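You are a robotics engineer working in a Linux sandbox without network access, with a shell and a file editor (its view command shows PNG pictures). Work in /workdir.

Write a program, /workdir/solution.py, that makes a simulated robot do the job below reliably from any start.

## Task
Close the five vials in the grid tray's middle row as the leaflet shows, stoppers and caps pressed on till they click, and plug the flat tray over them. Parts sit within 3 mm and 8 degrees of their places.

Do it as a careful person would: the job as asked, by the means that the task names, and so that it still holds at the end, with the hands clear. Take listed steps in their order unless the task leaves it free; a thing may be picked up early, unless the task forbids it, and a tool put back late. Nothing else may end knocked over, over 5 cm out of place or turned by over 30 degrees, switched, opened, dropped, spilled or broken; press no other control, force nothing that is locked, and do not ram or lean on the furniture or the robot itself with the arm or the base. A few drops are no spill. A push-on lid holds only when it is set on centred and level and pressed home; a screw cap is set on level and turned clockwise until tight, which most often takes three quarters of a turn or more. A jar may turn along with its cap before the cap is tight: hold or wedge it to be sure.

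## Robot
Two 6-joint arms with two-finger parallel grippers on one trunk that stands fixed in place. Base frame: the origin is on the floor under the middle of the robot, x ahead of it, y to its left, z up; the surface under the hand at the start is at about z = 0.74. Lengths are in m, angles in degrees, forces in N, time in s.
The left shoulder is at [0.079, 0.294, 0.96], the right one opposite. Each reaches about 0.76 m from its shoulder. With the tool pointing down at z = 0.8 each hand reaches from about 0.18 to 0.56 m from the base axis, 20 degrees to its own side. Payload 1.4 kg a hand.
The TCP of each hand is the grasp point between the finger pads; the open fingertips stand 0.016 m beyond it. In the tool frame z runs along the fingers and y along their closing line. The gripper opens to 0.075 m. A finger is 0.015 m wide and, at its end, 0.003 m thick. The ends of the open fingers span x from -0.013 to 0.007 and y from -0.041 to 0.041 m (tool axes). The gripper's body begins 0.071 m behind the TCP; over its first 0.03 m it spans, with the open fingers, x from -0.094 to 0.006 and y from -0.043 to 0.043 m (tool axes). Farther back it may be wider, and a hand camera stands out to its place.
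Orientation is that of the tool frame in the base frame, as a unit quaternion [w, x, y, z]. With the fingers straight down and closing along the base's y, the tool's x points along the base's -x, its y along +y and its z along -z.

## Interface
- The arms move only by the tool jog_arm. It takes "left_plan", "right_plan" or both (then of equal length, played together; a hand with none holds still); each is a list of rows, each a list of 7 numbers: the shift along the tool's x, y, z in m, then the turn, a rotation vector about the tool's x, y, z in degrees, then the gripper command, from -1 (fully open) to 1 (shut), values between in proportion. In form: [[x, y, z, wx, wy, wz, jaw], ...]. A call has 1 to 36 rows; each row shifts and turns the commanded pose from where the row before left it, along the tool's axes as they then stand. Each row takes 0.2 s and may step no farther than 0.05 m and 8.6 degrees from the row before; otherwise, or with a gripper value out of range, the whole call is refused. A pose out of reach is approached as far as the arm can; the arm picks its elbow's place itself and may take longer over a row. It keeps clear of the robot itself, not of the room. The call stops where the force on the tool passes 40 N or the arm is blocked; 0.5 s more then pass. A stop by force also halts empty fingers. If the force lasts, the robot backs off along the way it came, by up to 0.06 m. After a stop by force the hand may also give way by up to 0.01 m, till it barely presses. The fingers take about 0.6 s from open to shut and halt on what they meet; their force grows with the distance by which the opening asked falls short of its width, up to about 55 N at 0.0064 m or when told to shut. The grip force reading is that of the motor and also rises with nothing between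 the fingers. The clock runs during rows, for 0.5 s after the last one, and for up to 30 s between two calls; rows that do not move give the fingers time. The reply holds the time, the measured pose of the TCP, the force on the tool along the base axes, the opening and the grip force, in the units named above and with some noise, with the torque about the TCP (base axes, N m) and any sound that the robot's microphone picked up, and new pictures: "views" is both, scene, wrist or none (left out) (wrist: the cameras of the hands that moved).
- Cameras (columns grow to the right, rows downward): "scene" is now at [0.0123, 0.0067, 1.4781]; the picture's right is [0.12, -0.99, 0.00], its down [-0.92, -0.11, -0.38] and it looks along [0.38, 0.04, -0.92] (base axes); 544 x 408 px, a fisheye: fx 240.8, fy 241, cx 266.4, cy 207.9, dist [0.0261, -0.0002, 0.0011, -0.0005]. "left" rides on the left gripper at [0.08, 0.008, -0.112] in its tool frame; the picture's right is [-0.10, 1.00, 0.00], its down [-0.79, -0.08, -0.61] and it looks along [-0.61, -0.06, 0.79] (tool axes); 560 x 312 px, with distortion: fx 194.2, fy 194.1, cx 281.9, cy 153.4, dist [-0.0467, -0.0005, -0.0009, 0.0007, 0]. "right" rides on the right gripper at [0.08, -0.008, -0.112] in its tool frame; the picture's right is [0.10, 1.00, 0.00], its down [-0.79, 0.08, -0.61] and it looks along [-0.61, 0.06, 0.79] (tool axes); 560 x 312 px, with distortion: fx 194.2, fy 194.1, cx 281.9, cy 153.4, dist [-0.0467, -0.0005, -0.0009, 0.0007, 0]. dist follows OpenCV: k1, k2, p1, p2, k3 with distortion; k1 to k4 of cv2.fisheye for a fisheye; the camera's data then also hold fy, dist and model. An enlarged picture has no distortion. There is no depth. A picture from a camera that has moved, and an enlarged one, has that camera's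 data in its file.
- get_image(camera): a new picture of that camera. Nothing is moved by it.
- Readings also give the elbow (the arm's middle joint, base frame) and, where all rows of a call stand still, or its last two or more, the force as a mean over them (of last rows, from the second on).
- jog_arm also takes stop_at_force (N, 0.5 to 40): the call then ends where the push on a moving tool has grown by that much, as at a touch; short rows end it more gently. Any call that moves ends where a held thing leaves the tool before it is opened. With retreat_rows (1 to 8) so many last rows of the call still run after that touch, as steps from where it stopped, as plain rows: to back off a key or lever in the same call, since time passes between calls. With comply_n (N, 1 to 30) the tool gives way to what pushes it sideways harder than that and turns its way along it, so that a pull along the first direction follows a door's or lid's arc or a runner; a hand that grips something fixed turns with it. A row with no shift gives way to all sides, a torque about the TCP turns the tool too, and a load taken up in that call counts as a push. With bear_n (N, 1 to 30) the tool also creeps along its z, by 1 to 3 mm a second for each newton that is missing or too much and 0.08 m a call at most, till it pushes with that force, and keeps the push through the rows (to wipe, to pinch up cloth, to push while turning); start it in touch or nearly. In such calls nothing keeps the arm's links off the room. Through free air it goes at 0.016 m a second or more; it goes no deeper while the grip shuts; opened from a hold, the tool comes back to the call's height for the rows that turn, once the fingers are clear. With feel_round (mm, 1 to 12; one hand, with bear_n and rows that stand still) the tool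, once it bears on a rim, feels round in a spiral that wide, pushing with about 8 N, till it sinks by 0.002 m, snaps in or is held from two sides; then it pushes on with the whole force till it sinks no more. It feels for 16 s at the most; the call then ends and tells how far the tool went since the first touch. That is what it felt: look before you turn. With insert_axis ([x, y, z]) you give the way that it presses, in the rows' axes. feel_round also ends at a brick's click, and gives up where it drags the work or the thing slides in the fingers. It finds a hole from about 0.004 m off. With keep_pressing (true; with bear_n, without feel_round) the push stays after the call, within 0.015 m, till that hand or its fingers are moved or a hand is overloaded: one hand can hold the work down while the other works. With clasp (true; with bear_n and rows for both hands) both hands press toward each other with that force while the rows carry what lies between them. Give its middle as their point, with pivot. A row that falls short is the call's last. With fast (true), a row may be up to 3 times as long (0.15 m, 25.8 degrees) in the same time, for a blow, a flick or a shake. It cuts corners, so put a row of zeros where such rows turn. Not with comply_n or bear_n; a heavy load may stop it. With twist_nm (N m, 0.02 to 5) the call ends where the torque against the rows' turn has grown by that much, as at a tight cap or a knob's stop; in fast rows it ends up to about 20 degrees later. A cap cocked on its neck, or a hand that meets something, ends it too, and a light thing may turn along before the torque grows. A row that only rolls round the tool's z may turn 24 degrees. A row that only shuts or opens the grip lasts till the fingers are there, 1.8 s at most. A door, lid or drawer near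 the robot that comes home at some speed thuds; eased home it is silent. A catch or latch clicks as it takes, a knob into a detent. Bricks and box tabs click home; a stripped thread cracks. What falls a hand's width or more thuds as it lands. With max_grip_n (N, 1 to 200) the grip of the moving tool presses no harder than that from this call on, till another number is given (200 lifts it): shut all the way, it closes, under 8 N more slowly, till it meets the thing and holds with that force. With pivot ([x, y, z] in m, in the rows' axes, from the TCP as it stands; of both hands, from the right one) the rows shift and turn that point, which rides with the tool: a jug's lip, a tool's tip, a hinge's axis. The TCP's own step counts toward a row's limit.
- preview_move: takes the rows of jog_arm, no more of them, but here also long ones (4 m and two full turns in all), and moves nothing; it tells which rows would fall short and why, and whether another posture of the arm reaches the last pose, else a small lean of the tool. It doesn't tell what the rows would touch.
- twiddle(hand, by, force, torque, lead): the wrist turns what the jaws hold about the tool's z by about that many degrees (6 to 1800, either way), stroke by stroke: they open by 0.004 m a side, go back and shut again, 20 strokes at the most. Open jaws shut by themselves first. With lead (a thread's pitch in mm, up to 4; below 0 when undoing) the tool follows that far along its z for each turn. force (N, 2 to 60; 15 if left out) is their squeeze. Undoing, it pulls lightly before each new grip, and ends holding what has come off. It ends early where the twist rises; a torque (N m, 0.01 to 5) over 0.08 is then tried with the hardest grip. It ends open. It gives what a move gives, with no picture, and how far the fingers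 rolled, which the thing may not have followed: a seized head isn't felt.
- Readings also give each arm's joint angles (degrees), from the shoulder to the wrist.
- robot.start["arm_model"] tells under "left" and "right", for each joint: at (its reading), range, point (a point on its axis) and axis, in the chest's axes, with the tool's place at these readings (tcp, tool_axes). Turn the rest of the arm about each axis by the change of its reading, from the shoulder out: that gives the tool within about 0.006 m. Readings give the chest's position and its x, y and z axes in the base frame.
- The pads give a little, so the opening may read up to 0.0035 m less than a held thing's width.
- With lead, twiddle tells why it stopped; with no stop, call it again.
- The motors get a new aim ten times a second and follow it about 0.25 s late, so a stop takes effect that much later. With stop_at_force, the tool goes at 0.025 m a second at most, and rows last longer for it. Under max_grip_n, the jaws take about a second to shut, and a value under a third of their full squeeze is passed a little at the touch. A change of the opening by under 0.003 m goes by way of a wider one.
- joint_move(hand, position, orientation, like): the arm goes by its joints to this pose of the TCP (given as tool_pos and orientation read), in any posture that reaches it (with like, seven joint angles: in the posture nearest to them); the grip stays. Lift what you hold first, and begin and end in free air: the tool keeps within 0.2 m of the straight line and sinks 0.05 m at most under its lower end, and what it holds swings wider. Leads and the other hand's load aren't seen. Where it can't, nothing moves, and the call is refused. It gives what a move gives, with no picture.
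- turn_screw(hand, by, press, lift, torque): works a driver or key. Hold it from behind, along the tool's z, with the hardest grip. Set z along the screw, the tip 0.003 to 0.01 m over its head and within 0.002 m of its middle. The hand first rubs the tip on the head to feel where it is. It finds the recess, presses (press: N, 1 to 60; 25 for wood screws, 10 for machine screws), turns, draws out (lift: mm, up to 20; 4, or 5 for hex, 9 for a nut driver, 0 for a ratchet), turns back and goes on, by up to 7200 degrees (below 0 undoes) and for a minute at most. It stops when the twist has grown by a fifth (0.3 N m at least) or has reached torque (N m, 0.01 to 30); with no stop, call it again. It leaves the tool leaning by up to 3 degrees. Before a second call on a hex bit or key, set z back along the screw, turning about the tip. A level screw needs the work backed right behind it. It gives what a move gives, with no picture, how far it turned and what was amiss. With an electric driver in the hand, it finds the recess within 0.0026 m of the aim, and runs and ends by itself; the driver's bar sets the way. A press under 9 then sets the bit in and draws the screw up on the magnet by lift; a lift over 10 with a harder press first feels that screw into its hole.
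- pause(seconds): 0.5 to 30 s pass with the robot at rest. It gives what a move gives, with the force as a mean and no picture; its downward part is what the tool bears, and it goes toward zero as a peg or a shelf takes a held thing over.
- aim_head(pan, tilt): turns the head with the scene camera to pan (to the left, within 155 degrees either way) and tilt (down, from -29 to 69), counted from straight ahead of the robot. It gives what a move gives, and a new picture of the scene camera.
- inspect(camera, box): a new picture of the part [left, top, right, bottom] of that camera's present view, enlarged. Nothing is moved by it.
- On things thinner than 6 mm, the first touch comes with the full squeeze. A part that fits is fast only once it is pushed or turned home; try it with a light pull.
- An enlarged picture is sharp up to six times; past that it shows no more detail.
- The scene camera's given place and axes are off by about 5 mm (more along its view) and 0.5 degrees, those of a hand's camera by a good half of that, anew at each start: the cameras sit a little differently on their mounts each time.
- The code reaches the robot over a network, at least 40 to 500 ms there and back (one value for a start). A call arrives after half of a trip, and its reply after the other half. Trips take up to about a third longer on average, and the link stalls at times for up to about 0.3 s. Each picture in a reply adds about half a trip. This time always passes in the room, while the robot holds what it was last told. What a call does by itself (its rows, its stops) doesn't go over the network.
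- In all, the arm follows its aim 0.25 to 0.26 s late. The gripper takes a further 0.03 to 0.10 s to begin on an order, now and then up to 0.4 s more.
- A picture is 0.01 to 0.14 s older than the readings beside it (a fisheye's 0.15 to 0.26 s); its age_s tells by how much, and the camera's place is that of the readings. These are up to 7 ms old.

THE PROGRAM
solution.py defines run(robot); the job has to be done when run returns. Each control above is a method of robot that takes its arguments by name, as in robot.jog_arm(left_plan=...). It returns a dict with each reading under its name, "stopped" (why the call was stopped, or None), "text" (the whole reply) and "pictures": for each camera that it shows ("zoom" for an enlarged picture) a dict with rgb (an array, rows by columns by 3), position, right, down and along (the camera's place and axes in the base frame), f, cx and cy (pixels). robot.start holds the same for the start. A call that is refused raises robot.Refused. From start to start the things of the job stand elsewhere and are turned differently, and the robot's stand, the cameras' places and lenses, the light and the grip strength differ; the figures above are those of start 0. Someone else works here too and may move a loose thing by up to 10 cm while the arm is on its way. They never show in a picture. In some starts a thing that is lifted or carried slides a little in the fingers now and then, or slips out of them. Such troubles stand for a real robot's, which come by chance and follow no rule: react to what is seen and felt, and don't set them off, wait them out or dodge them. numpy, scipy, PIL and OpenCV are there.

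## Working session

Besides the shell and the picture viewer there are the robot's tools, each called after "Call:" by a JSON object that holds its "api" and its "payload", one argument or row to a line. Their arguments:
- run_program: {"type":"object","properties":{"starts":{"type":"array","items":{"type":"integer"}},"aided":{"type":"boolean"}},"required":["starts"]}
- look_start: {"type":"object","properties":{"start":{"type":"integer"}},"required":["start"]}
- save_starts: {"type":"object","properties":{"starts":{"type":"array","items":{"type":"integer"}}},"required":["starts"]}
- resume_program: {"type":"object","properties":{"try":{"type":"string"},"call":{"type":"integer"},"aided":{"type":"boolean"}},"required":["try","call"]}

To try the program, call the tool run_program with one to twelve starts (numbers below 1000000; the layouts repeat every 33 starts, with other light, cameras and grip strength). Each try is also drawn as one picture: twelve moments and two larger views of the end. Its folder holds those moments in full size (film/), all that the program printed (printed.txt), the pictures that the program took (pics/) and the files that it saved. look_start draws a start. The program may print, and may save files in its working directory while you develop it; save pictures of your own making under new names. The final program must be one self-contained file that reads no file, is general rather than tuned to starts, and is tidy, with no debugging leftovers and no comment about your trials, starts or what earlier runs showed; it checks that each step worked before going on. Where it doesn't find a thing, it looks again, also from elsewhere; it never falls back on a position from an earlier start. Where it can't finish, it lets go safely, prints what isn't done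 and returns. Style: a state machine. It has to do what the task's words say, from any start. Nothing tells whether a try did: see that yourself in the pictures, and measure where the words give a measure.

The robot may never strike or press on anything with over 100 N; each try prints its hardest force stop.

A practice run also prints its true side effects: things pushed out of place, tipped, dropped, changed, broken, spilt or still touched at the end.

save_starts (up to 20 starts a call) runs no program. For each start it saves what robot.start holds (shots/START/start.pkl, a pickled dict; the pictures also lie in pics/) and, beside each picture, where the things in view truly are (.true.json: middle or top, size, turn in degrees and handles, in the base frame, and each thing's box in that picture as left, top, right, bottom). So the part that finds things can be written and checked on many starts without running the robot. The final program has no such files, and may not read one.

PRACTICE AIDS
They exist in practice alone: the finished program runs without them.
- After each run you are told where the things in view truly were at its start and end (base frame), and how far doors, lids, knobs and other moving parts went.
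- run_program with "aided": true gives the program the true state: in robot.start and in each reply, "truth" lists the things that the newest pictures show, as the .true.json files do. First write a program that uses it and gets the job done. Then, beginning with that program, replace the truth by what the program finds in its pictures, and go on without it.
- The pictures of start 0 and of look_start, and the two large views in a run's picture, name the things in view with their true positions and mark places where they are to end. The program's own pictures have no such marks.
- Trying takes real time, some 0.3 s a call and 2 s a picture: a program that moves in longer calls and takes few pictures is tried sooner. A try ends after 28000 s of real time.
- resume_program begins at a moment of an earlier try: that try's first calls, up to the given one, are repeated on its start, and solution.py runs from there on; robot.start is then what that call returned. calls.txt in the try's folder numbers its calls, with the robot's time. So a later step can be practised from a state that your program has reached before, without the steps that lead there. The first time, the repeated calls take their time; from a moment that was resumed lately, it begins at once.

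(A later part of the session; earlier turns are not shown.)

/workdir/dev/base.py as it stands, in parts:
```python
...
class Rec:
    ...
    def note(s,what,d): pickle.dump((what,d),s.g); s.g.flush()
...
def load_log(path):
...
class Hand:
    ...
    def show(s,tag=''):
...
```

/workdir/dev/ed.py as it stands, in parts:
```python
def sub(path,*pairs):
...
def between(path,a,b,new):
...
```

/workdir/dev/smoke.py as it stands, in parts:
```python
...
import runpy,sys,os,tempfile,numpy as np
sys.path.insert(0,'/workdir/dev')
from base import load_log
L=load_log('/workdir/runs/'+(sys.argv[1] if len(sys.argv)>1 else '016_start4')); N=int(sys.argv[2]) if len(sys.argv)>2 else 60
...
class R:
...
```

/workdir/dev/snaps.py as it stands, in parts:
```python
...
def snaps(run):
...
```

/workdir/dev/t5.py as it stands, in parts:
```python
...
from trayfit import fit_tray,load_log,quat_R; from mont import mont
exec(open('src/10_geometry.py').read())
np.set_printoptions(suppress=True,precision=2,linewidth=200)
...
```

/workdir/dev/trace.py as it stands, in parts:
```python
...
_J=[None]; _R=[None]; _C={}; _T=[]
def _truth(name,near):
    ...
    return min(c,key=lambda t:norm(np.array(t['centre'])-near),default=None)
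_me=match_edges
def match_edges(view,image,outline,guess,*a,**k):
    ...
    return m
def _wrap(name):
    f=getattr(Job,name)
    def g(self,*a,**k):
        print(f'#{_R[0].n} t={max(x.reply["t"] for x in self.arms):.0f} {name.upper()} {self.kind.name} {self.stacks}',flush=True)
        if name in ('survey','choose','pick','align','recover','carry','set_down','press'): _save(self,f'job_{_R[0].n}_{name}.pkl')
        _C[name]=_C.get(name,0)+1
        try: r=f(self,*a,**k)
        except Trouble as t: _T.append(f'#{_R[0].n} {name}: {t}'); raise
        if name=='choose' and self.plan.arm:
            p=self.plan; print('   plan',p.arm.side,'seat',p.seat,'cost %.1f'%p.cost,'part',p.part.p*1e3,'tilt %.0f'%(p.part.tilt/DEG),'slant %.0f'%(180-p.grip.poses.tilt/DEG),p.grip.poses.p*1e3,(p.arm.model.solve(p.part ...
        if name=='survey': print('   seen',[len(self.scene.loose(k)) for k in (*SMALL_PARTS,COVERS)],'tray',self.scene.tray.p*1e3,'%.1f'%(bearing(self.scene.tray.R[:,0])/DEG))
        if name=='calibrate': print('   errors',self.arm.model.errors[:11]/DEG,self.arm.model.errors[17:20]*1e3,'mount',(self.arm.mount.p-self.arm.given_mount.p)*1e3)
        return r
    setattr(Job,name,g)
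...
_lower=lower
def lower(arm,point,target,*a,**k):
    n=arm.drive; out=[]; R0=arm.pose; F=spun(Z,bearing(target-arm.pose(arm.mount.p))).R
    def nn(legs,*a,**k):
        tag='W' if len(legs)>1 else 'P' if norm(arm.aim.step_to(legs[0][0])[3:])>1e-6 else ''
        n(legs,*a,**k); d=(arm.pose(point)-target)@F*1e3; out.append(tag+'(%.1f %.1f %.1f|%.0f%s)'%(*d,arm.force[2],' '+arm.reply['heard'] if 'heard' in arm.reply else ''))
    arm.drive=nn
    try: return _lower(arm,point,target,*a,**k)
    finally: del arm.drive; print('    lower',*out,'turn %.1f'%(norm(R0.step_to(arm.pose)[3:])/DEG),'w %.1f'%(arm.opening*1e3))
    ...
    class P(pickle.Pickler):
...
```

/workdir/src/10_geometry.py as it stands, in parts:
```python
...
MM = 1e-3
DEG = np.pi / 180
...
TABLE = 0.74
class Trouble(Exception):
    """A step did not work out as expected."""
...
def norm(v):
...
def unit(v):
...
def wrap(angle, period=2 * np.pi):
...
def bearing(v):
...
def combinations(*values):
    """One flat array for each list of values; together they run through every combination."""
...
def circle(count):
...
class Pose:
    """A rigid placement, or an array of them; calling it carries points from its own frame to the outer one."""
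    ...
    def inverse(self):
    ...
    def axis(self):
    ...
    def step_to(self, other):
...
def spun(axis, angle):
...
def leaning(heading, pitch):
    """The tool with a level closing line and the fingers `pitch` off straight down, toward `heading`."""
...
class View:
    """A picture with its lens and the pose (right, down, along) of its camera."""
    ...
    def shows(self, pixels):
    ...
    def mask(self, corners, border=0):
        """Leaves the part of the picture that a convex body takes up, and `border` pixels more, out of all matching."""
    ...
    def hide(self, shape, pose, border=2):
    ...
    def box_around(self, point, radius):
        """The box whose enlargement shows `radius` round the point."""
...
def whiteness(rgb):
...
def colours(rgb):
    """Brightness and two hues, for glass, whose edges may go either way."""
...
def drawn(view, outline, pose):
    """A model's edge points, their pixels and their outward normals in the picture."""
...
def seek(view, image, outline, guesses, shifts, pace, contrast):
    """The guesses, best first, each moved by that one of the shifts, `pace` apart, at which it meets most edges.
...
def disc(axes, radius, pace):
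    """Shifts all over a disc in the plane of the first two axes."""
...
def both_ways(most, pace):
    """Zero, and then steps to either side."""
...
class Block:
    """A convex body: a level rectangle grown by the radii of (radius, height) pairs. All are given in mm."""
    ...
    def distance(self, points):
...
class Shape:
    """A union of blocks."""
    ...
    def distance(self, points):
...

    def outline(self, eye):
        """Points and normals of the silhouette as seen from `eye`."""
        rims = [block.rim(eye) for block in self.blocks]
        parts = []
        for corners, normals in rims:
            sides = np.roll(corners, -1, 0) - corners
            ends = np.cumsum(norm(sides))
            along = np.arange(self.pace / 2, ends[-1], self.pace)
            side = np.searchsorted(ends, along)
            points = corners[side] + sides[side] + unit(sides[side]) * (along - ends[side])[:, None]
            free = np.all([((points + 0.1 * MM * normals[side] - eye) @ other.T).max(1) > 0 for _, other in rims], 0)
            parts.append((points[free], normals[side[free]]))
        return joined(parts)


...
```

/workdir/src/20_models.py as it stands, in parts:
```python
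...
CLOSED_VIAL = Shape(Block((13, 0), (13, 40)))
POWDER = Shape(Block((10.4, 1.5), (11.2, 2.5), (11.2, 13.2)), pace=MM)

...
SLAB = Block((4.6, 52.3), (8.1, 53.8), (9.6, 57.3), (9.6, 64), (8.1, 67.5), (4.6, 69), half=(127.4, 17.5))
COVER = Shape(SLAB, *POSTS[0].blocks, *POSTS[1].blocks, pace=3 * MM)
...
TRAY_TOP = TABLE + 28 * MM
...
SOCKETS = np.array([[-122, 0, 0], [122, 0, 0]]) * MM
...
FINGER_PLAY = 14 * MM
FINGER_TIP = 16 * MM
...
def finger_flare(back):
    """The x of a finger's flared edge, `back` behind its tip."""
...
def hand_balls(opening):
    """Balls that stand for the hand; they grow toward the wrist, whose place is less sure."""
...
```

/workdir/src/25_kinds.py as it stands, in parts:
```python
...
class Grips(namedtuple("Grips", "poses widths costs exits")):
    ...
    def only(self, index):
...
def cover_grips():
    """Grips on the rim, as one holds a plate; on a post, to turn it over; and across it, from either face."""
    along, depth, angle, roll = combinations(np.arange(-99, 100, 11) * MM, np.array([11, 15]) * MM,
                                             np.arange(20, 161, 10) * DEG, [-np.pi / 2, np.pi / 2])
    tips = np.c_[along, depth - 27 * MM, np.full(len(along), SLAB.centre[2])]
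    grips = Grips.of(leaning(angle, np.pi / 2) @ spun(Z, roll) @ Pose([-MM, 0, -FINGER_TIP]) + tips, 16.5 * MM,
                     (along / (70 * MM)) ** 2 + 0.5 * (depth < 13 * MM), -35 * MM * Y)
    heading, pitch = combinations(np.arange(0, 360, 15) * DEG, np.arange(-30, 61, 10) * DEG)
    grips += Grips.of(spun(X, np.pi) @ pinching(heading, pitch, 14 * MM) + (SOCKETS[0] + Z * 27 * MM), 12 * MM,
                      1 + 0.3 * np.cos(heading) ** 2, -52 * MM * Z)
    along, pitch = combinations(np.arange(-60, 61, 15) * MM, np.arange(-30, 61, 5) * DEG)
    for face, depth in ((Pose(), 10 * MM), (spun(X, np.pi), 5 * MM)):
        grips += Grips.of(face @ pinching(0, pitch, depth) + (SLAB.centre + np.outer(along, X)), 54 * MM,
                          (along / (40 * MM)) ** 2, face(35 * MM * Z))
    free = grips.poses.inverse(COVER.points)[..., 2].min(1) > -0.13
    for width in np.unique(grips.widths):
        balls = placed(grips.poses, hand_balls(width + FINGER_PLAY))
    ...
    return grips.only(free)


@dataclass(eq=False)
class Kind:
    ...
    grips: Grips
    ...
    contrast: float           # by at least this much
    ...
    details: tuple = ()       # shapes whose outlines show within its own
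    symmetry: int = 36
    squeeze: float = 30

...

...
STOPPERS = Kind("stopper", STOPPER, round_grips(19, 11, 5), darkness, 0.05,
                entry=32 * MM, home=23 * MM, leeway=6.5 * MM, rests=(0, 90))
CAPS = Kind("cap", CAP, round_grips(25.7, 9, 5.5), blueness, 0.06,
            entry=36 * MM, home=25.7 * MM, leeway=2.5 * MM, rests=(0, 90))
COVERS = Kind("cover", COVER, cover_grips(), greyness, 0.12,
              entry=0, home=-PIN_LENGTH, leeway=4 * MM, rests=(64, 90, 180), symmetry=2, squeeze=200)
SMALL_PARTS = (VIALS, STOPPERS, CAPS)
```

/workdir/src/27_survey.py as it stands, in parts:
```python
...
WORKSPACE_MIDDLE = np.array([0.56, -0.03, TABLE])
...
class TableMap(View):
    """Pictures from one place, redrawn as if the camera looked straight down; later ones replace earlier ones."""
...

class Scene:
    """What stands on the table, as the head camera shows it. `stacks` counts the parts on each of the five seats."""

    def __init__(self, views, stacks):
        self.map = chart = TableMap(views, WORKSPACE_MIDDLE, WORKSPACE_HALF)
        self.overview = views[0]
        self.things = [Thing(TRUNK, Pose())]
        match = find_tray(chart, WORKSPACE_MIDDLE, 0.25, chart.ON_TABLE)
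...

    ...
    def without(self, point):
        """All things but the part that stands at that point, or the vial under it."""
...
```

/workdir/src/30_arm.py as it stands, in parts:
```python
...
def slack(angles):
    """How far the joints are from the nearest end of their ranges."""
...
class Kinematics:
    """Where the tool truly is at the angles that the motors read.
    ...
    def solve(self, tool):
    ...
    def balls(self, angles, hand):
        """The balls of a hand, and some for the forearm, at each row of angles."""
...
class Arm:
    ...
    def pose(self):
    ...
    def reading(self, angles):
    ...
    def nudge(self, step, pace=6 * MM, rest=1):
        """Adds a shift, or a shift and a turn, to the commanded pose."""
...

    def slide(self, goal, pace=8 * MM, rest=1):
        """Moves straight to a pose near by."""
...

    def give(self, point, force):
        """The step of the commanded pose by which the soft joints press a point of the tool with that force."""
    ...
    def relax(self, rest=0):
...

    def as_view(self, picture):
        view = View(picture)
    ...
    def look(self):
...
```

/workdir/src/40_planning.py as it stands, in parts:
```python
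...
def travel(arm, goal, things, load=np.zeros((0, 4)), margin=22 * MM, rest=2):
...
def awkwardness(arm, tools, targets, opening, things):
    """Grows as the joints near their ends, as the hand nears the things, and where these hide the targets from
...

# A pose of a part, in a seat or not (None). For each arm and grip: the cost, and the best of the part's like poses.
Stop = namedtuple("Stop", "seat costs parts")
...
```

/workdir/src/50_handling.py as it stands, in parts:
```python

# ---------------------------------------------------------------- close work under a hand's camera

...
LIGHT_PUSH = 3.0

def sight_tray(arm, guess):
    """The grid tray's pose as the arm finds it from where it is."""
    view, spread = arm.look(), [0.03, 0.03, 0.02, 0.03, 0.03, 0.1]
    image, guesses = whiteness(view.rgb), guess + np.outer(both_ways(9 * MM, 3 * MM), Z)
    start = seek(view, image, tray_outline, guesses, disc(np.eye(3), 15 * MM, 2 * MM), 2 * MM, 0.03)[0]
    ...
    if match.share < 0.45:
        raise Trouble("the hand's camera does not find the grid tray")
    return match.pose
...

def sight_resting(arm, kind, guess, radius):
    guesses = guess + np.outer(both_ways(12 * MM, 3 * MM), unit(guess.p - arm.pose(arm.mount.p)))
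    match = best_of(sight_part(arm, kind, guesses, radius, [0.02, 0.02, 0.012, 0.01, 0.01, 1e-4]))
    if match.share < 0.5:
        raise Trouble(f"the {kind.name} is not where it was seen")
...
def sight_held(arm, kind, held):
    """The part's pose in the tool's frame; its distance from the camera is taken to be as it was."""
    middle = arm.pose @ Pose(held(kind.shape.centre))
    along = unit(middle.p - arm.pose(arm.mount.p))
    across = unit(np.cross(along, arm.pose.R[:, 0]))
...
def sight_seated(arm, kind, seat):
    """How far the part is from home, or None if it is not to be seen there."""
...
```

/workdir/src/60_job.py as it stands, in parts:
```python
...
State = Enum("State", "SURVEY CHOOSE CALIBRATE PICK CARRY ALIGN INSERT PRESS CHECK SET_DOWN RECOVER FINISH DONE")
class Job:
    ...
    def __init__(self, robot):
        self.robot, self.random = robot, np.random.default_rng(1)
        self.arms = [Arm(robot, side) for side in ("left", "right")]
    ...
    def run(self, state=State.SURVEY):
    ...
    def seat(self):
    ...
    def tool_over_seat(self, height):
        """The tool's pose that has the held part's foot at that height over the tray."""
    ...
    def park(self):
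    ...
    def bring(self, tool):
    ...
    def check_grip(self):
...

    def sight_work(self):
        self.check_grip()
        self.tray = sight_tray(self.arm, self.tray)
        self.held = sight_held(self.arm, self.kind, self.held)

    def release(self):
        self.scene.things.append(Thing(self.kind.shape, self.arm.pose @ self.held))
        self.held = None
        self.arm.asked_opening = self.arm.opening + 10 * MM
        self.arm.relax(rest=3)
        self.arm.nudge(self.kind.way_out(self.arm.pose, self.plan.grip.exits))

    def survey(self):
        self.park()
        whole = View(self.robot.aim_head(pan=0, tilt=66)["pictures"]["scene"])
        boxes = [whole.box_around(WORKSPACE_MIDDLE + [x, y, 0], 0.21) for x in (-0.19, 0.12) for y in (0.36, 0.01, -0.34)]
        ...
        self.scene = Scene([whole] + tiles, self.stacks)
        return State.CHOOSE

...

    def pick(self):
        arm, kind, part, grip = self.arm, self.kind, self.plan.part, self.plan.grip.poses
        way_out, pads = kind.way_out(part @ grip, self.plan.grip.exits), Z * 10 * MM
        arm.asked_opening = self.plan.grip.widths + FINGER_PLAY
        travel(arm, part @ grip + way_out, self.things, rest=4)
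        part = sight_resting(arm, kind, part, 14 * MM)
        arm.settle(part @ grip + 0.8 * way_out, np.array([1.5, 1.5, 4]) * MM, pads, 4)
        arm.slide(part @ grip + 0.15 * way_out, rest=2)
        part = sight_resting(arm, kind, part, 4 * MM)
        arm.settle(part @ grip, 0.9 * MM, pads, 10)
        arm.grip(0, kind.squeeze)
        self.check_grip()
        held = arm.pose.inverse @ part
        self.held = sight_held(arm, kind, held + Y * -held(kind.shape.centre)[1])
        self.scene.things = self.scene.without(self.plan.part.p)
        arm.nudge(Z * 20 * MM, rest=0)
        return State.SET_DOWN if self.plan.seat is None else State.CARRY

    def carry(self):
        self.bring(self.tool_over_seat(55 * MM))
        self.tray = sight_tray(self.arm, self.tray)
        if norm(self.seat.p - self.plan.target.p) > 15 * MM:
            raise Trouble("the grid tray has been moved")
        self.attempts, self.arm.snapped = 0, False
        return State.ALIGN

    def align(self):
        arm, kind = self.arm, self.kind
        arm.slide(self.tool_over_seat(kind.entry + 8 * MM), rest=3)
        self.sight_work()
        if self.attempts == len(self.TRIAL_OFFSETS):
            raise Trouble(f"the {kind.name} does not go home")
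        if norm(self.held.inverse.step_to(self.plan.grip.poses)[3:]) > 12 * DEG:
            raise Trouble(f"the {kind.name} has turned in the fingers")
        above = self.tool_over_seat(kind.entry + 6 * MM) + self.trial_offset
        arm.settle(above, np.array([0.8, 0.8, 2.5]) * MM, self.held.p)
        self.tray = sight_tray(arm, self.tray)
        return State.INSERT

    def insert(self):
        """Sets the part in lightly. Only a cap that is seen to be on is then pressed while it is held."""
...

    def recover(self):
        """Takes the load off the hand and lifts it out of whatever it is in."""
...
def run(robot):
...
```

```bash
cd /workdir
cat > /tmp/e.py <<'E'
import sys; sys.path.insert(0,'/workdir/dev')
from ed import *
sub('src/27_survey.py','        self.overview = views[0]\n','','class Scene:','''class Head:
    """The head camera, which always looks down on the table in the same way."""

    def __init__(self, robot):
        self.robot, self.whole, self.pose = robot, None, None

    def overview(self):
        """The whole picture, and enlarged tiles of the table."""
        self.whole = View(self.robot.aim_head(pan=0, tilt=66)["pictures"]["scene"])
        self.pose = self.whole.pose
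        return [self.whole] + [self.look_at(WORKSPACE_MIDDLE + [x, y, 0], 0.21)
                               for x in (-0.19, 0.12) for y in (0.36, 0.01, -0.34)]

    def look_at(self, point, radius):
        reply = self.robot.inspect(camera="scene", box=self.whole.box_around(point, radius))
        return View(reply["pictures"]["zoom"], self.pose)

    def look_over(self, tray):
        return self.look_at(tray(Z * 50 * MM), 0.175)

    def register(self, tray):
        """Corrects the camera's pose by the grid tray, which now holds all its vials."""
        view = self.look_over(tray)
        view.hide(CLOSED_ROW, tray)
        self.pose = tray @ sight_tray(view, tray).inverse @ view.pose


class Scene:''')
sub('src/20_models.py','POWDER = ','CLOSED_ROW = Shape(Block((14, 0), (14, 40), half=(88, 0)))\nPOWDER = ')
sub('src/50_handling.py','''def sight_tray(arm, guess):
    """The grid tray's pose as the arm finds it from where it is."""
    view, spread = arm.look(), [0.03, 0.03, 0.02, 0.03, 0.03, 0.1]
''','''def sight_tray(view, guess):
    spread = [0.03, 0.03, 0.02, 0.03, 0.03, 0.1]
''',"the hand's camera does not find the grid tray","the grid tray is not where it was seen",'close work under a hand\'s camera','close work')
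between('src/50_handling.py','def lower(',None,'''def sight_cover(view, guess, near):
    """The cover's pose, give or take some 15 mm and 5 degrees; `near` is the point of it that matters most."""
    image, pivot = colours(view.rgb), Pose(guess(near))
    sight = unit(pivot.p - view.pose.p)
    angle, depth = combinations(both_ways(6 * DEG, DEG), both_ways(8 * MM, 8 * MM))
    guesses = pivot @ spun(sight, angle) @ pivot.inverse @ guess + np.outer(depth, sight)
    starts = seek(view, image, COVER.outline, guesses, disc(view.pose.R, 18 * MM, 1.5 * MM), 1.5 * MM, COVERS.contrast)
    match = best_of(match_edges(view, image, COVER.outline, guess, [0.03] * 3 + [0.15] * 3, (3 * MM, 1.5 * MM, 0, 0),
                                COVERS.contrast, start=start, centre=near) for start in starts[:6])
    if match.share < 0.5:
        raise Trouble("the cover is not where it should be")
    return match.pose


def follow_tray(view, tray):
    """The grid tray's place on the table, from the little of it that the picture may show."""
    view.hide(CLOSED_ROW, tray)
    if view.shows(drawn(view, tray_outline, tray)[1]).sum() < 30:
        return tray
    match = match_edges(view, whiteness(view.rgb), tray_outline, tray, TableMap.ON_TABLE / 5, (4 * MM, 2 * MM, 0), 0.08)
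    if match.share < 0.4:
        raise Trouble("the grid tray has been moved")
    return match.pose


def lower(arm, goal, point, touch, push):
    """Lowers a point of the tool toward its place at `goal` till it presses with `push`, or till there is a click.

    More than `touch` above that place it should be in free air, so the force that is read there is the joints' friction.
    """
    friction = 2.0
    for _ in range(45):
        miss = goal(point) - arm.pose(point)
        free = -miss[2] > touch
        if free:
            friction = np.clip(arm.force[2], friction, 4)
        load = arm.force[2] - friction
        if arm.snapped or load > push + 3 * free or miss[2] > 12 * MM:
            return
        step = arm.give(point, -Z) if load > LIGHT_PUSH else np.r_[-2 * MM * Z, 0, 0, 0]
        arm.nudge(step + arm.step_at(point, 0.5 * miss * [1, 1, 0], 0.3 * arm.pose.step_to(goal)[3:] * Z), rest=0)
''')
between('src/30_arm.py','    def slide(','    def give(','''    def step_at(self, point, shift, spin):
        """The step of the tool that shifts a point of it, and turns it about that point."""
        return np.r_[shift - np.cross(spin, self.pose.R @ point), spin]

    def slide(self, goal, pace=8 * MM, rest=1):
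        """Moves straight to a pose near by."""
        angles = self.model.solve(goal)
        if slack(angles) < -5 * DEG:
            raise Trouble(f"the {self.side} arm cannot reach that far")
        self.nudge(self.read.step_to(self.reading(angles)), pace, rest)

    def settle(self, goal, within, point=np.zeros(3), tries=6, turn_within=1.2 * DEG):
        """Corrects for the joints' friction till a point of the tool is where it would be at `goal`."""
        for _ in range(tries):
            miss, spin = goal(point) - self.pose(point), self.pose.step_to(goal)[3:]
            if norm(miss / within) < 1 and norm(spin) < turn_within:
                return
            self.nudge(self.step_at(point, 0.7 * miss, 0.5 * spin))

''')
sub('src/30_arm.py','    def as_view(','''    def hide_in(self, view):
        for *centre, radius in self.model.balls(self.angles[None], hand_balls(self.opening))[0]:
            view.mask(centre + circle(12) @ view.pose.R.T * (radius + 10 * MM))

    def as_view(''')
J='src/60_job.py'
between(J,'    def sight_work(','    def release(','''    def sight_work(self):
        """Finds the grid tray and the held part; the cover is too large for the hand's own camera."""
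        arm = self.arm
        self.check_grip()
        if self.kind is COVERS:
            view = self.head.look_over(self.tray)
            arm.hide_in(view)
            self.held = arm.pose.inverse @ sight_cover(view, arm.pose @ self.held, SLAB.centre)
            view.hide(COVER, arm.pose @ self.held)
            self.tray = follow_tray(view, self.tray)
        else:
            self.tray = sight_tray(arm.look(), self.tray)
            self.held = sight_held(arm, self.kind, self.held)

''')
between(J,'        whole = View(','        return State.CHOOSE','''        self.scene = Scene(self.head.overview(), self.stacks)
        if self.kind is COVERS:
            self.head.register(self.scene.tray)
''')
sub(J,'self.robot, self.random = robot, np.random.default_rng(1)','self.robot, self.head, self.random = robot, Head(robot), np.random.default_rng(1)')
between(J,'    def pick(','    def recover(','''    def pick(self):
        arm, kind, part, grip = self.arm, self.kind, self.plan.part, self.plan.grip.poses
        way_out, pads = kind.way_out(part @ grip, self.plan.grip.exits), Z * 10 * MM
        arm.asked_opening = self.plan.grip.widths + FINGER_PLAY
        travel(arm, part @ grip + way_out, self.things, rest=4)
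        part = sight_resting(arm, kind, part, 14 * MM)
        arm.settle(part @ grip + 0.8 * way_out, (1.5 + 2.5 * abs(unit(way_out))) * MM, pads, 4)
        arm.slide(part @ grip + 0.15 * way_out, rest=2)
        part = sight_resting(arm, kind, part, 4 * MM)
        arm.settle(part @ grip, 0.9 * MM, pads, 10)
        arm.grip(0, kind.squeeze)
        self.check_grip()
        held = arm.pose.inverse @ part
        self.held = sight_held(arm, kind, held + Y * -held(grip(pads))[1])
        self.scene.things = self.scene.without(self.plan.part.p)
        self.attempts, arm.snapped = 0, False
        arm.nudge(Z * 20 * MM, rest=0)
        return State.SET_DOWN if self.plan.seat is None else State.CARRY

    def carry(self):
        self.bring(self.tool_over_seat(55 * MM))
        self.sight_work()
        if norm(self.seat.p - self.plan.target.p) > 15 * MM:
            raise Trouble("the grid tray has been moved")
        return State.ALIGN

    def align(self):
        arm, kind = self.arm, self.kind
        arm.slide(self.tool_over_seat(kind.entry + 9 * MM), rest=3)
        self.sight_work()
        if self.attempts == len(self.TRIAL_OFFSETS):
            raise Trouble(f"the {kind.name} does not go home")
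        if norm(self.held.inverse.step_to(self.plan.grip.poses)[3:]) > 14 * DEG:
            raise Trouble(f"the {kind.name} has turned in the fingers")
        above = self.tool_over_seat(kind.entry + 6 * MM) + self.trial_offset
        arm.settle(above, np.array([0.8, 0.8, 2.5]) * MM, self.held.p, 7, min(1.2 * DEG, 1.2 * MM / kind.shape.size))
        self.sight_work()
        return State.INSERT

    def insert(self):
        """Sets the part in lightly. Only a cap that is seen to be on is then pressed while it is held."""
        arm, kind = self.arm, self.kind
        lower(arm, self.tool_over_seat(kind.home) + self.trial_offset, self.held.p, kind.entry - kind.home + MM,
              LIGHT_PUSH + 0.6 * self.attempts)
        self.sight_work()
        part = self.seat.inverse @ arm.pose @ self.held
        inside = part(kind.feet)[:, 2].max() < kind.leeway and part.tilt < 7 * DEG
        if inside and kind is CAPS:
            lower(arm, arm.pose, self.held.p, np.inf, 14)
        if not (arm.snapped or inside and kind is not CAPS):
            arm.relax()
            self.attempts += 1
            return State.ALIGN
        self.unchecked, self.attempts = True, 0
        self.release()
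        return State.PRESS if kind.clicks and not arm.snapped else State.CHECK

    def press(self):
        """Presses on the part's middle with the fingertips."""
        arm, kind = self.arm, self.kind
        arm.asked_opening = 4 * MM
        tip, top = FINGER_TIP * Z + finger_flare(0) * X, Z * kind.shape.height
        travel(arm, pressing_pose(arm, tip, self.seat(top + 20 * MM * Z), self.things), self.things, rest=3)
        if kind is not COVERS:
            self.tray = sight_tray(arm.look(), self.tray)
        touching = arm.pose + (self.seat(top) - arm.pose(tip))
        arm.slide(touching + 10 * MM * Z)
        arm.settle(touching + 10 * MM * Z, np.array([1, 1, 3]) * MM, tip)
        self.attempts += 1
        lower(arm, touching, tip, 5 * MM, 6 + 4 * self.attempts)
        arm.relax()
        arm.nudge(10 * MM * Z, rest=0)
        arm.asked_opening = 40 * MM
        arm.nudge(20 * MM * Z, rest=2)
        return State.CHECK

    def distance_from_home(self):
        """How far the part that was let go lies from its place, or None if it is not to be seen there."""
        if self.kind is COVERS:
            self.park()
            view = self.head.look_over(self.tray)
            cover = sight_cover(view, self.seat, SLAB.centre)
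            view.hide(COVER, cover)
            self.tray = follow_tray(view, self.tray)
            return norm(cover(SOCKETS + SLAB.centre) - self.seat(SOCKETS + SLAB.centre)).max()
        for step in np.array([[0, 0, 0], [0, 0, 25], [-15, 0, 20]]) * MM:
            self.arm.nudge(step)
            self.tray = sight_tray(self.arm.look(), self.tray)
            miss = sight_seated(self.arm, self.kind, self.seat)
            if miss is not None:
                return miss
        return None

    def check(self):
        """Counts the part once it has clicked or is seen to be home; what is seen to be off is pressed again first."""
        snapped, miss = self.arm.snapped, self.distance_from_home()
        home = miss is not None and miss < 3 * MM
        if miss is not None and not (home and snapped >= self.kind.clicks) and self.attempts < 3:
            return State.PRESS
        self.unchecked = False
        if not (snapped or home):
            raise Trouble(f"the {self.kind.name} is not in its seat")
        if self.kind is COVERS:
            self.covered = True
            return State.FINISH
        self.stacks[self.plan.seat] += 1
        self.troubles = self.regrips = 0
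        return State.SURVEY

    def set_down(self):
        arm = self.arm
        self.bring(self.plan.target @ self.held.inverse + 25 * MM * Z)
        self.held = sight_held(arm, self.kind, self.held)
        points = self.held(self.kind.shape.points)
        touching = arm.pose + Z * (TABLE - arm.pose(points)[:, 2].min())
        arm.settle(touching + 12 * MM * Z, 3 * MM)
        lower(arm, touching, np.zeros(3), 5 * MM, LIGHT_PUSH)
        self.release()
        self.regrips += 1
        return State.SURVEY

''')
sub('src/50_handling.py','''def sight_resting(arm, kind, guess, radius):
''','''def sight_resting(arm, kind, guess, radius):
    if kind is COVERS:
        return sight_cover(arm.look(), guess, COVER.nearest(guess.inverse(arm.pose.p)))
''','''    middle = arm.pose @ Pose(held(kind.shape.centre))
''','''    if kind is COVERS:
        return held
    middle = arm.pose @ Pose(held(kind.shape.centre))
''')
sub('src/10_geometry.py','''    def outline(self, eye):
''','''    def nearest(self, point):
        return point.clip(self.points.min(0), self.points.max(0))

    def outline(self, eye):
''')
sub('src/40_planning.py','# A pose of a part, in a seat','''def pressing_pose(arm, tip, target, things):
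    """An easy pose, not far from the present one, that has the tip of the closed fingers at the target."""
    tools = leaning(*combinations(np.arange(-120, 121, 5) * DEG, np.arange(10, 51, 2.5) * DEG)) @ Pose(-tip) + target
    costs = awkwardness(arm, tools, tools.p, 0, things) + 6 * norm(arm.pose.step_to(tools)[:, 3:])
    costs[slack(arm.model.solve(tools + Z * -30 * MM)) < 0] = np.inf
    if not np.isfinite(costs.min()):
        raise Trouble(f"the {arm.side} arm cannot press there")
    return tools[costs.argmin()]


# A pose of a part, in a seat''')
sub('src/25_kinds.py','''    symmetry: int = 36
''','''    clicks: bool = False
    feet: tuple = ((0, 0, 0),)
    symmetry: int = 36
''','6.5 * MM, rests=(0, 90))','6.5 * MM, rests=(0, 90), clicks=True)','2.5 * MM, rests=(0, 90))','2.5 * MM, rests=(0, 90), clicks=True)',
'greyness, 0.12,','colours, 0.05,','leeway=4 * MM, rests=(64, 90, 180),','leeway=4.5 * MM, rests=(64, 90, 180), feet=tuple(SOCKETS),')
between('src/25_kinds.py','    free = grips.poses.inverse(COVER','@dataclass','''    grips = grips.only(grips.poses.inverse(COVER.points)[..., 2].min(1) > -0.13)
    for width in np.unique(grips.widths):
        hand, some = hand_balls(width + FINGER_PLAY), grips.widths == width
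        gaps = COVER.distance(grips.poses[some](hand[:, :3])) - hand[:, 3]
        grips.costs[some] += np.where(gaps.min(1) > 0, 3 * np.exp(-gaps[:, hand[:, 2] < -0.07].min(1) / (5 * MM)), np.inf)
    return grips.only(np.isfinite(grips.costs))


''')
sub('dev/trace.py','''def lower(arm,point,target,*a,**k):
''','''def lower(arm,goal,point,*a,**k):
    target=goal(point)
''','_lower(arm,point,target,*a,**k)','_lower(arm,goal,point,*a,**k)',"norm(arm.aim.step_to(legs[0][0])[3:])>1e-6","norm(arm.aim.step_to(legs[0][0])[3:5])>1e-6")
between('dev/trace.py','_me=match_edges','def _wrap','''_me=match_edges; _M=[]
def match_edges(view,image,outline,guess,*a,**k):
    m=_me(view,image,outline,guess,*a,**k); f=sys._getframe(1)
    _M.append((view,outline,guess,m,view.pose,np.packbits(view.clear))); del _M[:-30]
    return m
def _sight(name):
    f=globals()[name]
    def g(*a,**k):
        _M.clear(); who=sys._getframe(1); r=None
        while who.f_code.co_name.upper() not in State.__members__ and who.f_back: who=who.f_back
        try: r=f(*a,**k); return r
        finally:
            if _M:
                view,outline,guess,m,cam,clear=max(_M,key=lambda e:e[3].merit); _M.clear()
                guess=next(x for x in a if isinstance(x,Pose)); guess=a[0].pose@guess if name=='sight_held' else guess; d=guess.step_to(m.pose); t=''
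                if name=='sight_cover' and (t:=_truth('cover tray',guess.p)): t=(m.pose(COVER.centre)-t['centre'])*1e3,t.get('tilt'),'%.1f'%wrap(bearing(m.pose.R[:,0])/DEG-t['yaw'],180)
                print(f'    #{_R[0].n} {name.split("_")[1]}',d[:3]*1e3,d[3:]/DEG,'tilt %.1f'%(m.pose.tilt/DEG),round(m.share,2),m.count,*(t or ()))
                tool=view.tool or Pose(); eye=m.pose.inverse(cam.p)
                _R[0].note('match',dict(n=_R[0].n,cam=(cam.p,cam.R),tool=(tool.p,tool.R),guess=(guess.p,guess.R),pose=(m.pose.p,m.pose.R),share=m.share,who=who.f_code.co_name,fn=name,kind=_J[0].kind.name,pts=m.pose(drawn(view,outline,m.pose)[0]),clear=clear,tray=_J[0].tray and (_J[0].tray.p,_J[0].tray.R)))
    globals()[name]=g
for _n in ('sight_tray','sight_resting','sight_held','sight_seated','sight_cover','follow_tray'): _sight(_n)
''')
E
python3 /tmp/e.py && dev/build.sh dev/trace.py && python3 dev/smoke.py 019_start7 70 | cut -c1-160 | tail -12
cat > dev/t22.py <<'E'
"""cover sightings on the run 020 snaps"""
from t21 import *
import env
from multiprocessing import Pool
last=[None]; _b=best_of
def best_of(ms): last[0]=_b(ms); return last[0]
env.best_of=best_of
class FA(Arm):
    def __init__(s,d): s.model=Kinematics(np.array([.0589,.294 if d['side']=='left' else -.294,.96]),d['errors']); s.opening=d['opening']; s._a=d['angles']
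    angles=property(lambda s:s._a)
def one(run):
    o=[];E=[]; L=load_log('runs/'+run); reg=None
    for v,h,g,d in snaps(run):
        T=Pose(*d['scene_tray']); t=d['truth']
        if d['tag']=='rest' and 'r' in sys.argv[1]:
            try: p=sight_cover(v,g,COVER.nearest(g.inverse(v.tool.p)))
            except Trouble: p=last[0].pose
            o.append(f"{run[9:]} {d['n']} rest {last[0].share:.2f} {last[0].count} {(p(COVER.centre)-t['centre']-T.p+np.r_[d['ttray']['centre'][:2],TRAY_TOP])*1e3} tilt {p.tilt/DEG:.1f}/{t.get('tilt')} yaw {wrap(bearing(p.R[:,0])/DEG-t['yaw'],180):.1f}")
        if d['tag']!='rest' and norm(g.p-T.p)<.08 and 'h' in sys.argv[1]:
            if reg is None:
                i=max(i for i in range(d['n']) if L[i][0]=='aim_head'); V=[View(L[i][2]['pictures']['scene'])]+[View(r['pictures']['zoom']) for n,k,r in L[i+1:i+7]]
                env.TableMap.PACE=.7*MM; C=TableMap(V,T.p,.18); reg=T@sight_tray(C,T).inverse@h.pose
            h.pose=reg; FA(d).hide_in(h)
            try: p=sight_cover(h,g,SLAB.centre)
            except Trouble: p=last[0].pose
            m=last[0]; e=(p(COVER.centre)-t['centre']-T.p+np.r_[d['ttray']['centre'][:2],TRAY_TOP])*1e3; h.hide(COVER,p)
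            try: ft=T.step_to(follow_tray(h,T))[[0,1,5]]*[1e3,1e3,1/DEG]
            except Trouble: ft='moved'
            o.append(f"{run[9:]} {d['n']} {m.share:.2f} {m.count} {e} lean {p.axis[:2]/DEG} {p.tilt/DEG:.1f}/{t.get('tilt')} low {(p(COVER.points)[:,2].min()-t['foot_top_z'][0])*1e3:.1f} top {(p(COVER.points)[:,2].max()-t['foot_top_z'][1])*1e3:.1f} tray {ft}")
    return '\n'.join(o)
if __name__=='__main__':
    with Pool(2) as P:
        for r in P.imap(one,[f'020_start{s}' for s in (0,1,6,11,13,19)]): print(r,flush=True)
E
export OMP_NUM_THREADS=1 OPENBLAS_NUM_THREADS=1; time python3 dev/t22.py rh | tr -s ' '
```

```text
   seen [5, 5, 5, 1] tray [528.5  76.4 768. ] 86.8
   errors [ 0.1 -0.7  0.3  0.7 -0.7  0.7  0.2 -0.3 -0.1 -0.1 -0.3] [ 1.1 -3.  -0.3] mount [ 2.9 -1.2 -1.6]
#33 t=82 CHOOSE vial [0 0 0 0 0]
   plan left seat 1 cost 1.5 part [400.6 -28.8 740. ] tilt 0 slant 25 [-4.7  0.  38.7] [-41.  44.   1.  24. -15.  36.] [-29.  54. -20.  30.  -1.   3.]
#33 t=82 PICK vial [0 0 0 0 0]
    #36 resting [  8.  -16.9  -4.2] [0. 0. 0.] tilt 0.0 0.0 0
pick: the vial is not where it was seen
#36 t=94 RECOVER vial [0 0 0 0 0]
#38 t=100 SURVEY vial [0 0 0 0 0]
smoke ok
[-3.4  0.8 -2.9  2.5 13.5 -0.5] 13M	.

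0 42 rest 0.85 153 [-1.4 3.3 -2.4] tilt 178.2/180 yaw -1.1
0 48 rest 0.72 184 [ -1.9 -4.6 -12.1] tilt 175.2/180 yaw -4.2
1 35 rest 0.97 174 [ 2.2 0.2 -2.7] tilt 89.3/90 yaw 0.3
1 40 rest 0.97 155 [ 5.4 1.7 -4.3] tilt 88.4/90 yaw 0.2
1 75 rest 1.00 159 [ 0.6 -1.1 -3.5] tilt 90.0/90 yaw 0.2
1 79 rest 0.99 148 [-1.4 2.6 -3.2] tilt 89.8/90 yaw 0.0
1 89 0.84 167 [-0.3 -0.1 1. ] lean [3.5 1.6] 3.8/2 low 1.2 top 1.3 tray [0. 0. 0.]
1 94 0.90 177 [-0.1 -0.2 1.8] lean [-0.6 1.6] 1.7/0 low -1.0 top 4.0 tray [ 0.3 0.1 -0.1]
1 112 0.90 189 [1.7 0.6 0.6] lean [-4.1 -0.5] 4.1/3 low 0.9 top 2.8 tray [ 0.6 0.3 -0.1]
1 117 0.91 179 [0.9 0.5 0.7] lean [-1.1 -0.6] 1.3/0 low -0.1 top 2.0 tray [ 0.5 0.3 -0. ]
1 138 0.91 189 [ 0.1 -0.1 1.9] lean [-3.5 0.3] 3.5/2 low 2.8 top 1.2 tray [0.4 0. 0.2]
1 141 0.92 185 [ 0.2 -0.1 2. ] lean [-3.7 0.6] 3.7/2 low 2.3 top 2.1 tray [ 0.3 -0.2 0. ]
6 36 rest 0.89 200 [-0.3 -2.7 3.7] tilt 2.1/0 yaw -0.5
6 42 rest 0.93 206 [ 1. -0.5 2.6] tilt 0.1/0 yaw -0.2
6 60 0.81 123 [ 8.8 0.1 -8. ] lean [ 0.3 -3.3] 3.3/6 low -3.5 top -11.9 tray [0.3 0.1 0. ]
6 65 0.97 138 [-2.1 0.1 2.5] lean [-2.9 -0.8] 3.0/3 low 6.4 top 0.7 tray [-0. -0.1 0. ]
6 89 0.97 141 [-5. 0.6 5.6] lean [-2.2 0.2] 2.2/3 low 6.4 top 6.7 tray [0.4 0.1 0. ]
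6 94 0.95 138 [-2.5 -0.3 3.4] lean [-1.4 -0.6] 1.5/2 low 5.8 top 2.5 tray [0.4 0.1 0. ]
6 114 0.96 139 [ 0.3 -0.7 0.8] lean [-1.6 0.4] 1.6/0 low 0.2 top 3.1 tray [ 0.1 -0. 0. ]
6 118 0.91 177 [-0.5 -0.7 2.6] lean [-1.3 0.6] 1.4/0 low 0.7 top 4.1 tray [ 0.1 -0. 0. ]
11 36 rest 0.95 142 [15.5 3.3 -5.9] tilt 1.3/0 yaw -0.5
11 40 rest 0.92 143 [-3.6 -0.5 -0. ] tilt 0.9/0 yaw -0.1
11 49 0.64 93 [ 1.7 0.6 -0.8] lean [5.2 1.2] 5.4/6 low 3.8 top -4.4 tray [0.4 0.2 0. ]
11 54 0.82 111 [1.2 0.5 0.1] lean [ 3.9 -0. ] 3.9/5 low 4.5 top -2.9 tray [0.5 0.3 0. ]
11 73 0.84 113 [-0.2 0.8 1.9] lean [ 3.7 -0.7] 3.8/4 low 1.9 top 2.2 tray [0.4 0.1 0. ]
11 78 0.84 114 [2. 0.6 0.2] lean [ 2.9 -0.1] 2.9/4 low 3.5 top -3.0 tray [0.6 0.3 0. ]
11 94 0.84 111 [1.5 0.9 1.1] lean [ 3.4 -0.7] 3.5/4 low 1.1 top 1.4 tray [0.7 0.4 0. ]
11 97 0.84 115 [1.2 0.3 0.7] lean [ 3.2 -0.9] 3.4/4 low 0.3 top 1.4 tray [ 0.3 0.2 -0. ]
13 37 rest 0.98 176 [-7.9 1.1 1.9] tilt 0.4/0 yaw -0.1
13 42 rest 0.69 146 [ 7.3 -2.9 0.2] tilt 0.6/0 yaw 1.0
13 51 0.65 100 [0.4 0. 0.6] lean [ 0.7 -3.4] 3.4/4 low 1.8 top -0.0 tray [-0.1 0.1 0. ]
13 56 0.93 132 [-1.4 -0.2 2.3] lean [-0.8 0.3] 0.9/1 low 4.3 top 1.7 tray [-0.3 0. -0. ]
13 79 0.96 129 [-0.3 0.1 2.2] lean [-1.6 0.8] 1.8/0 low 0.1 top 4.0 tray [-0.3 -0.1 -0. ]
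13 83 0.90 188 [-1. 0.3 3.1] lean [-1.5 0.3] 1.6/0 low 1.8 top 3.9 tray [-0.4 -0.1 0. ]
19 37 rest 0.99 158 [-12.9 2. 3. ] tilt 1.0/0 yaw 0.0
19 41 rest 0.98 171 [-8.5 -0.6 1.5] tilt 1.1/0 yaw -0.2
19 74 rest 0.69 121 [-25.1 8.7 1.8] tilt 0.2/0 yaw -0.8
19 80 rest 0.65 138 [-6.7 2.8 -0.7] tilt 1.1/0 yaw 2.8
19 114 rest 1.00 164 [-2. -0.4 -0.2] tilt 89.7/90 yaw 0.1
19 118 rest 1.00 157 [-3.3 -3.7 0.3] tilt 89.5/90 yaw 0.1
19 128 0.81 187 [-2. 0.4 2.8] lean [4.1 3.6] 5.5/5 low 5.7 top 1.8 tray moved
19 133 0.81 185 [-1.3 0.3 3.1] lean [-0. 0.6] 0.6/1 low 2.3 top 2.9 tray [-0.1 0.2 0.2]
19 151 0.86 194 [-1.1 -0.2 2.8] lean [-3.4 -2.9] 4.5/3 low 2.9 top 3.2 tray [0.6 0.3 0.1]
19 156 0.83 188 [-1.7 0.4 3.6] lean [0.3 0.2] 0.3/1 low 4.6 top 2.6 tray [0.2 0.1 0.1]
19 173 0.87 196 [-0.4 -0.3 2.8] lean [-1.8 0.1] 1.9/0 low 2.0 top 3.3 tray [0.4 0.2 0.1]
19 176 0.86 195 [-1.5 0.2 2.5] lean [-1.7 -0.8] 1.8/0 low 1.3 top 5.4 tray [0.3 0.1 0. ]
numpy/_core/fromnumeric.py:3860: RuntimeWarning: Mean of empty slice.
  return _methods._mean(a, axis=axis, dtype=dtype,
numpy/_core/_methods.py:136: RuntimeWarning: invalid value encountered in divide
  ret = um.true_divide(
numpy/_core/fromnumeric.py:3860: RuntimeWarning: Mean of empty slice.
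  return _methods._mean(a, axis=axis, dtype=dtype,
numpy/_core/_methods.py:136: RuntimeWarning: invalid value encountered in divide
  ret = um.true_divide(

real	0m10.997s
user	0m16.593s
sys	0m0.488s
```

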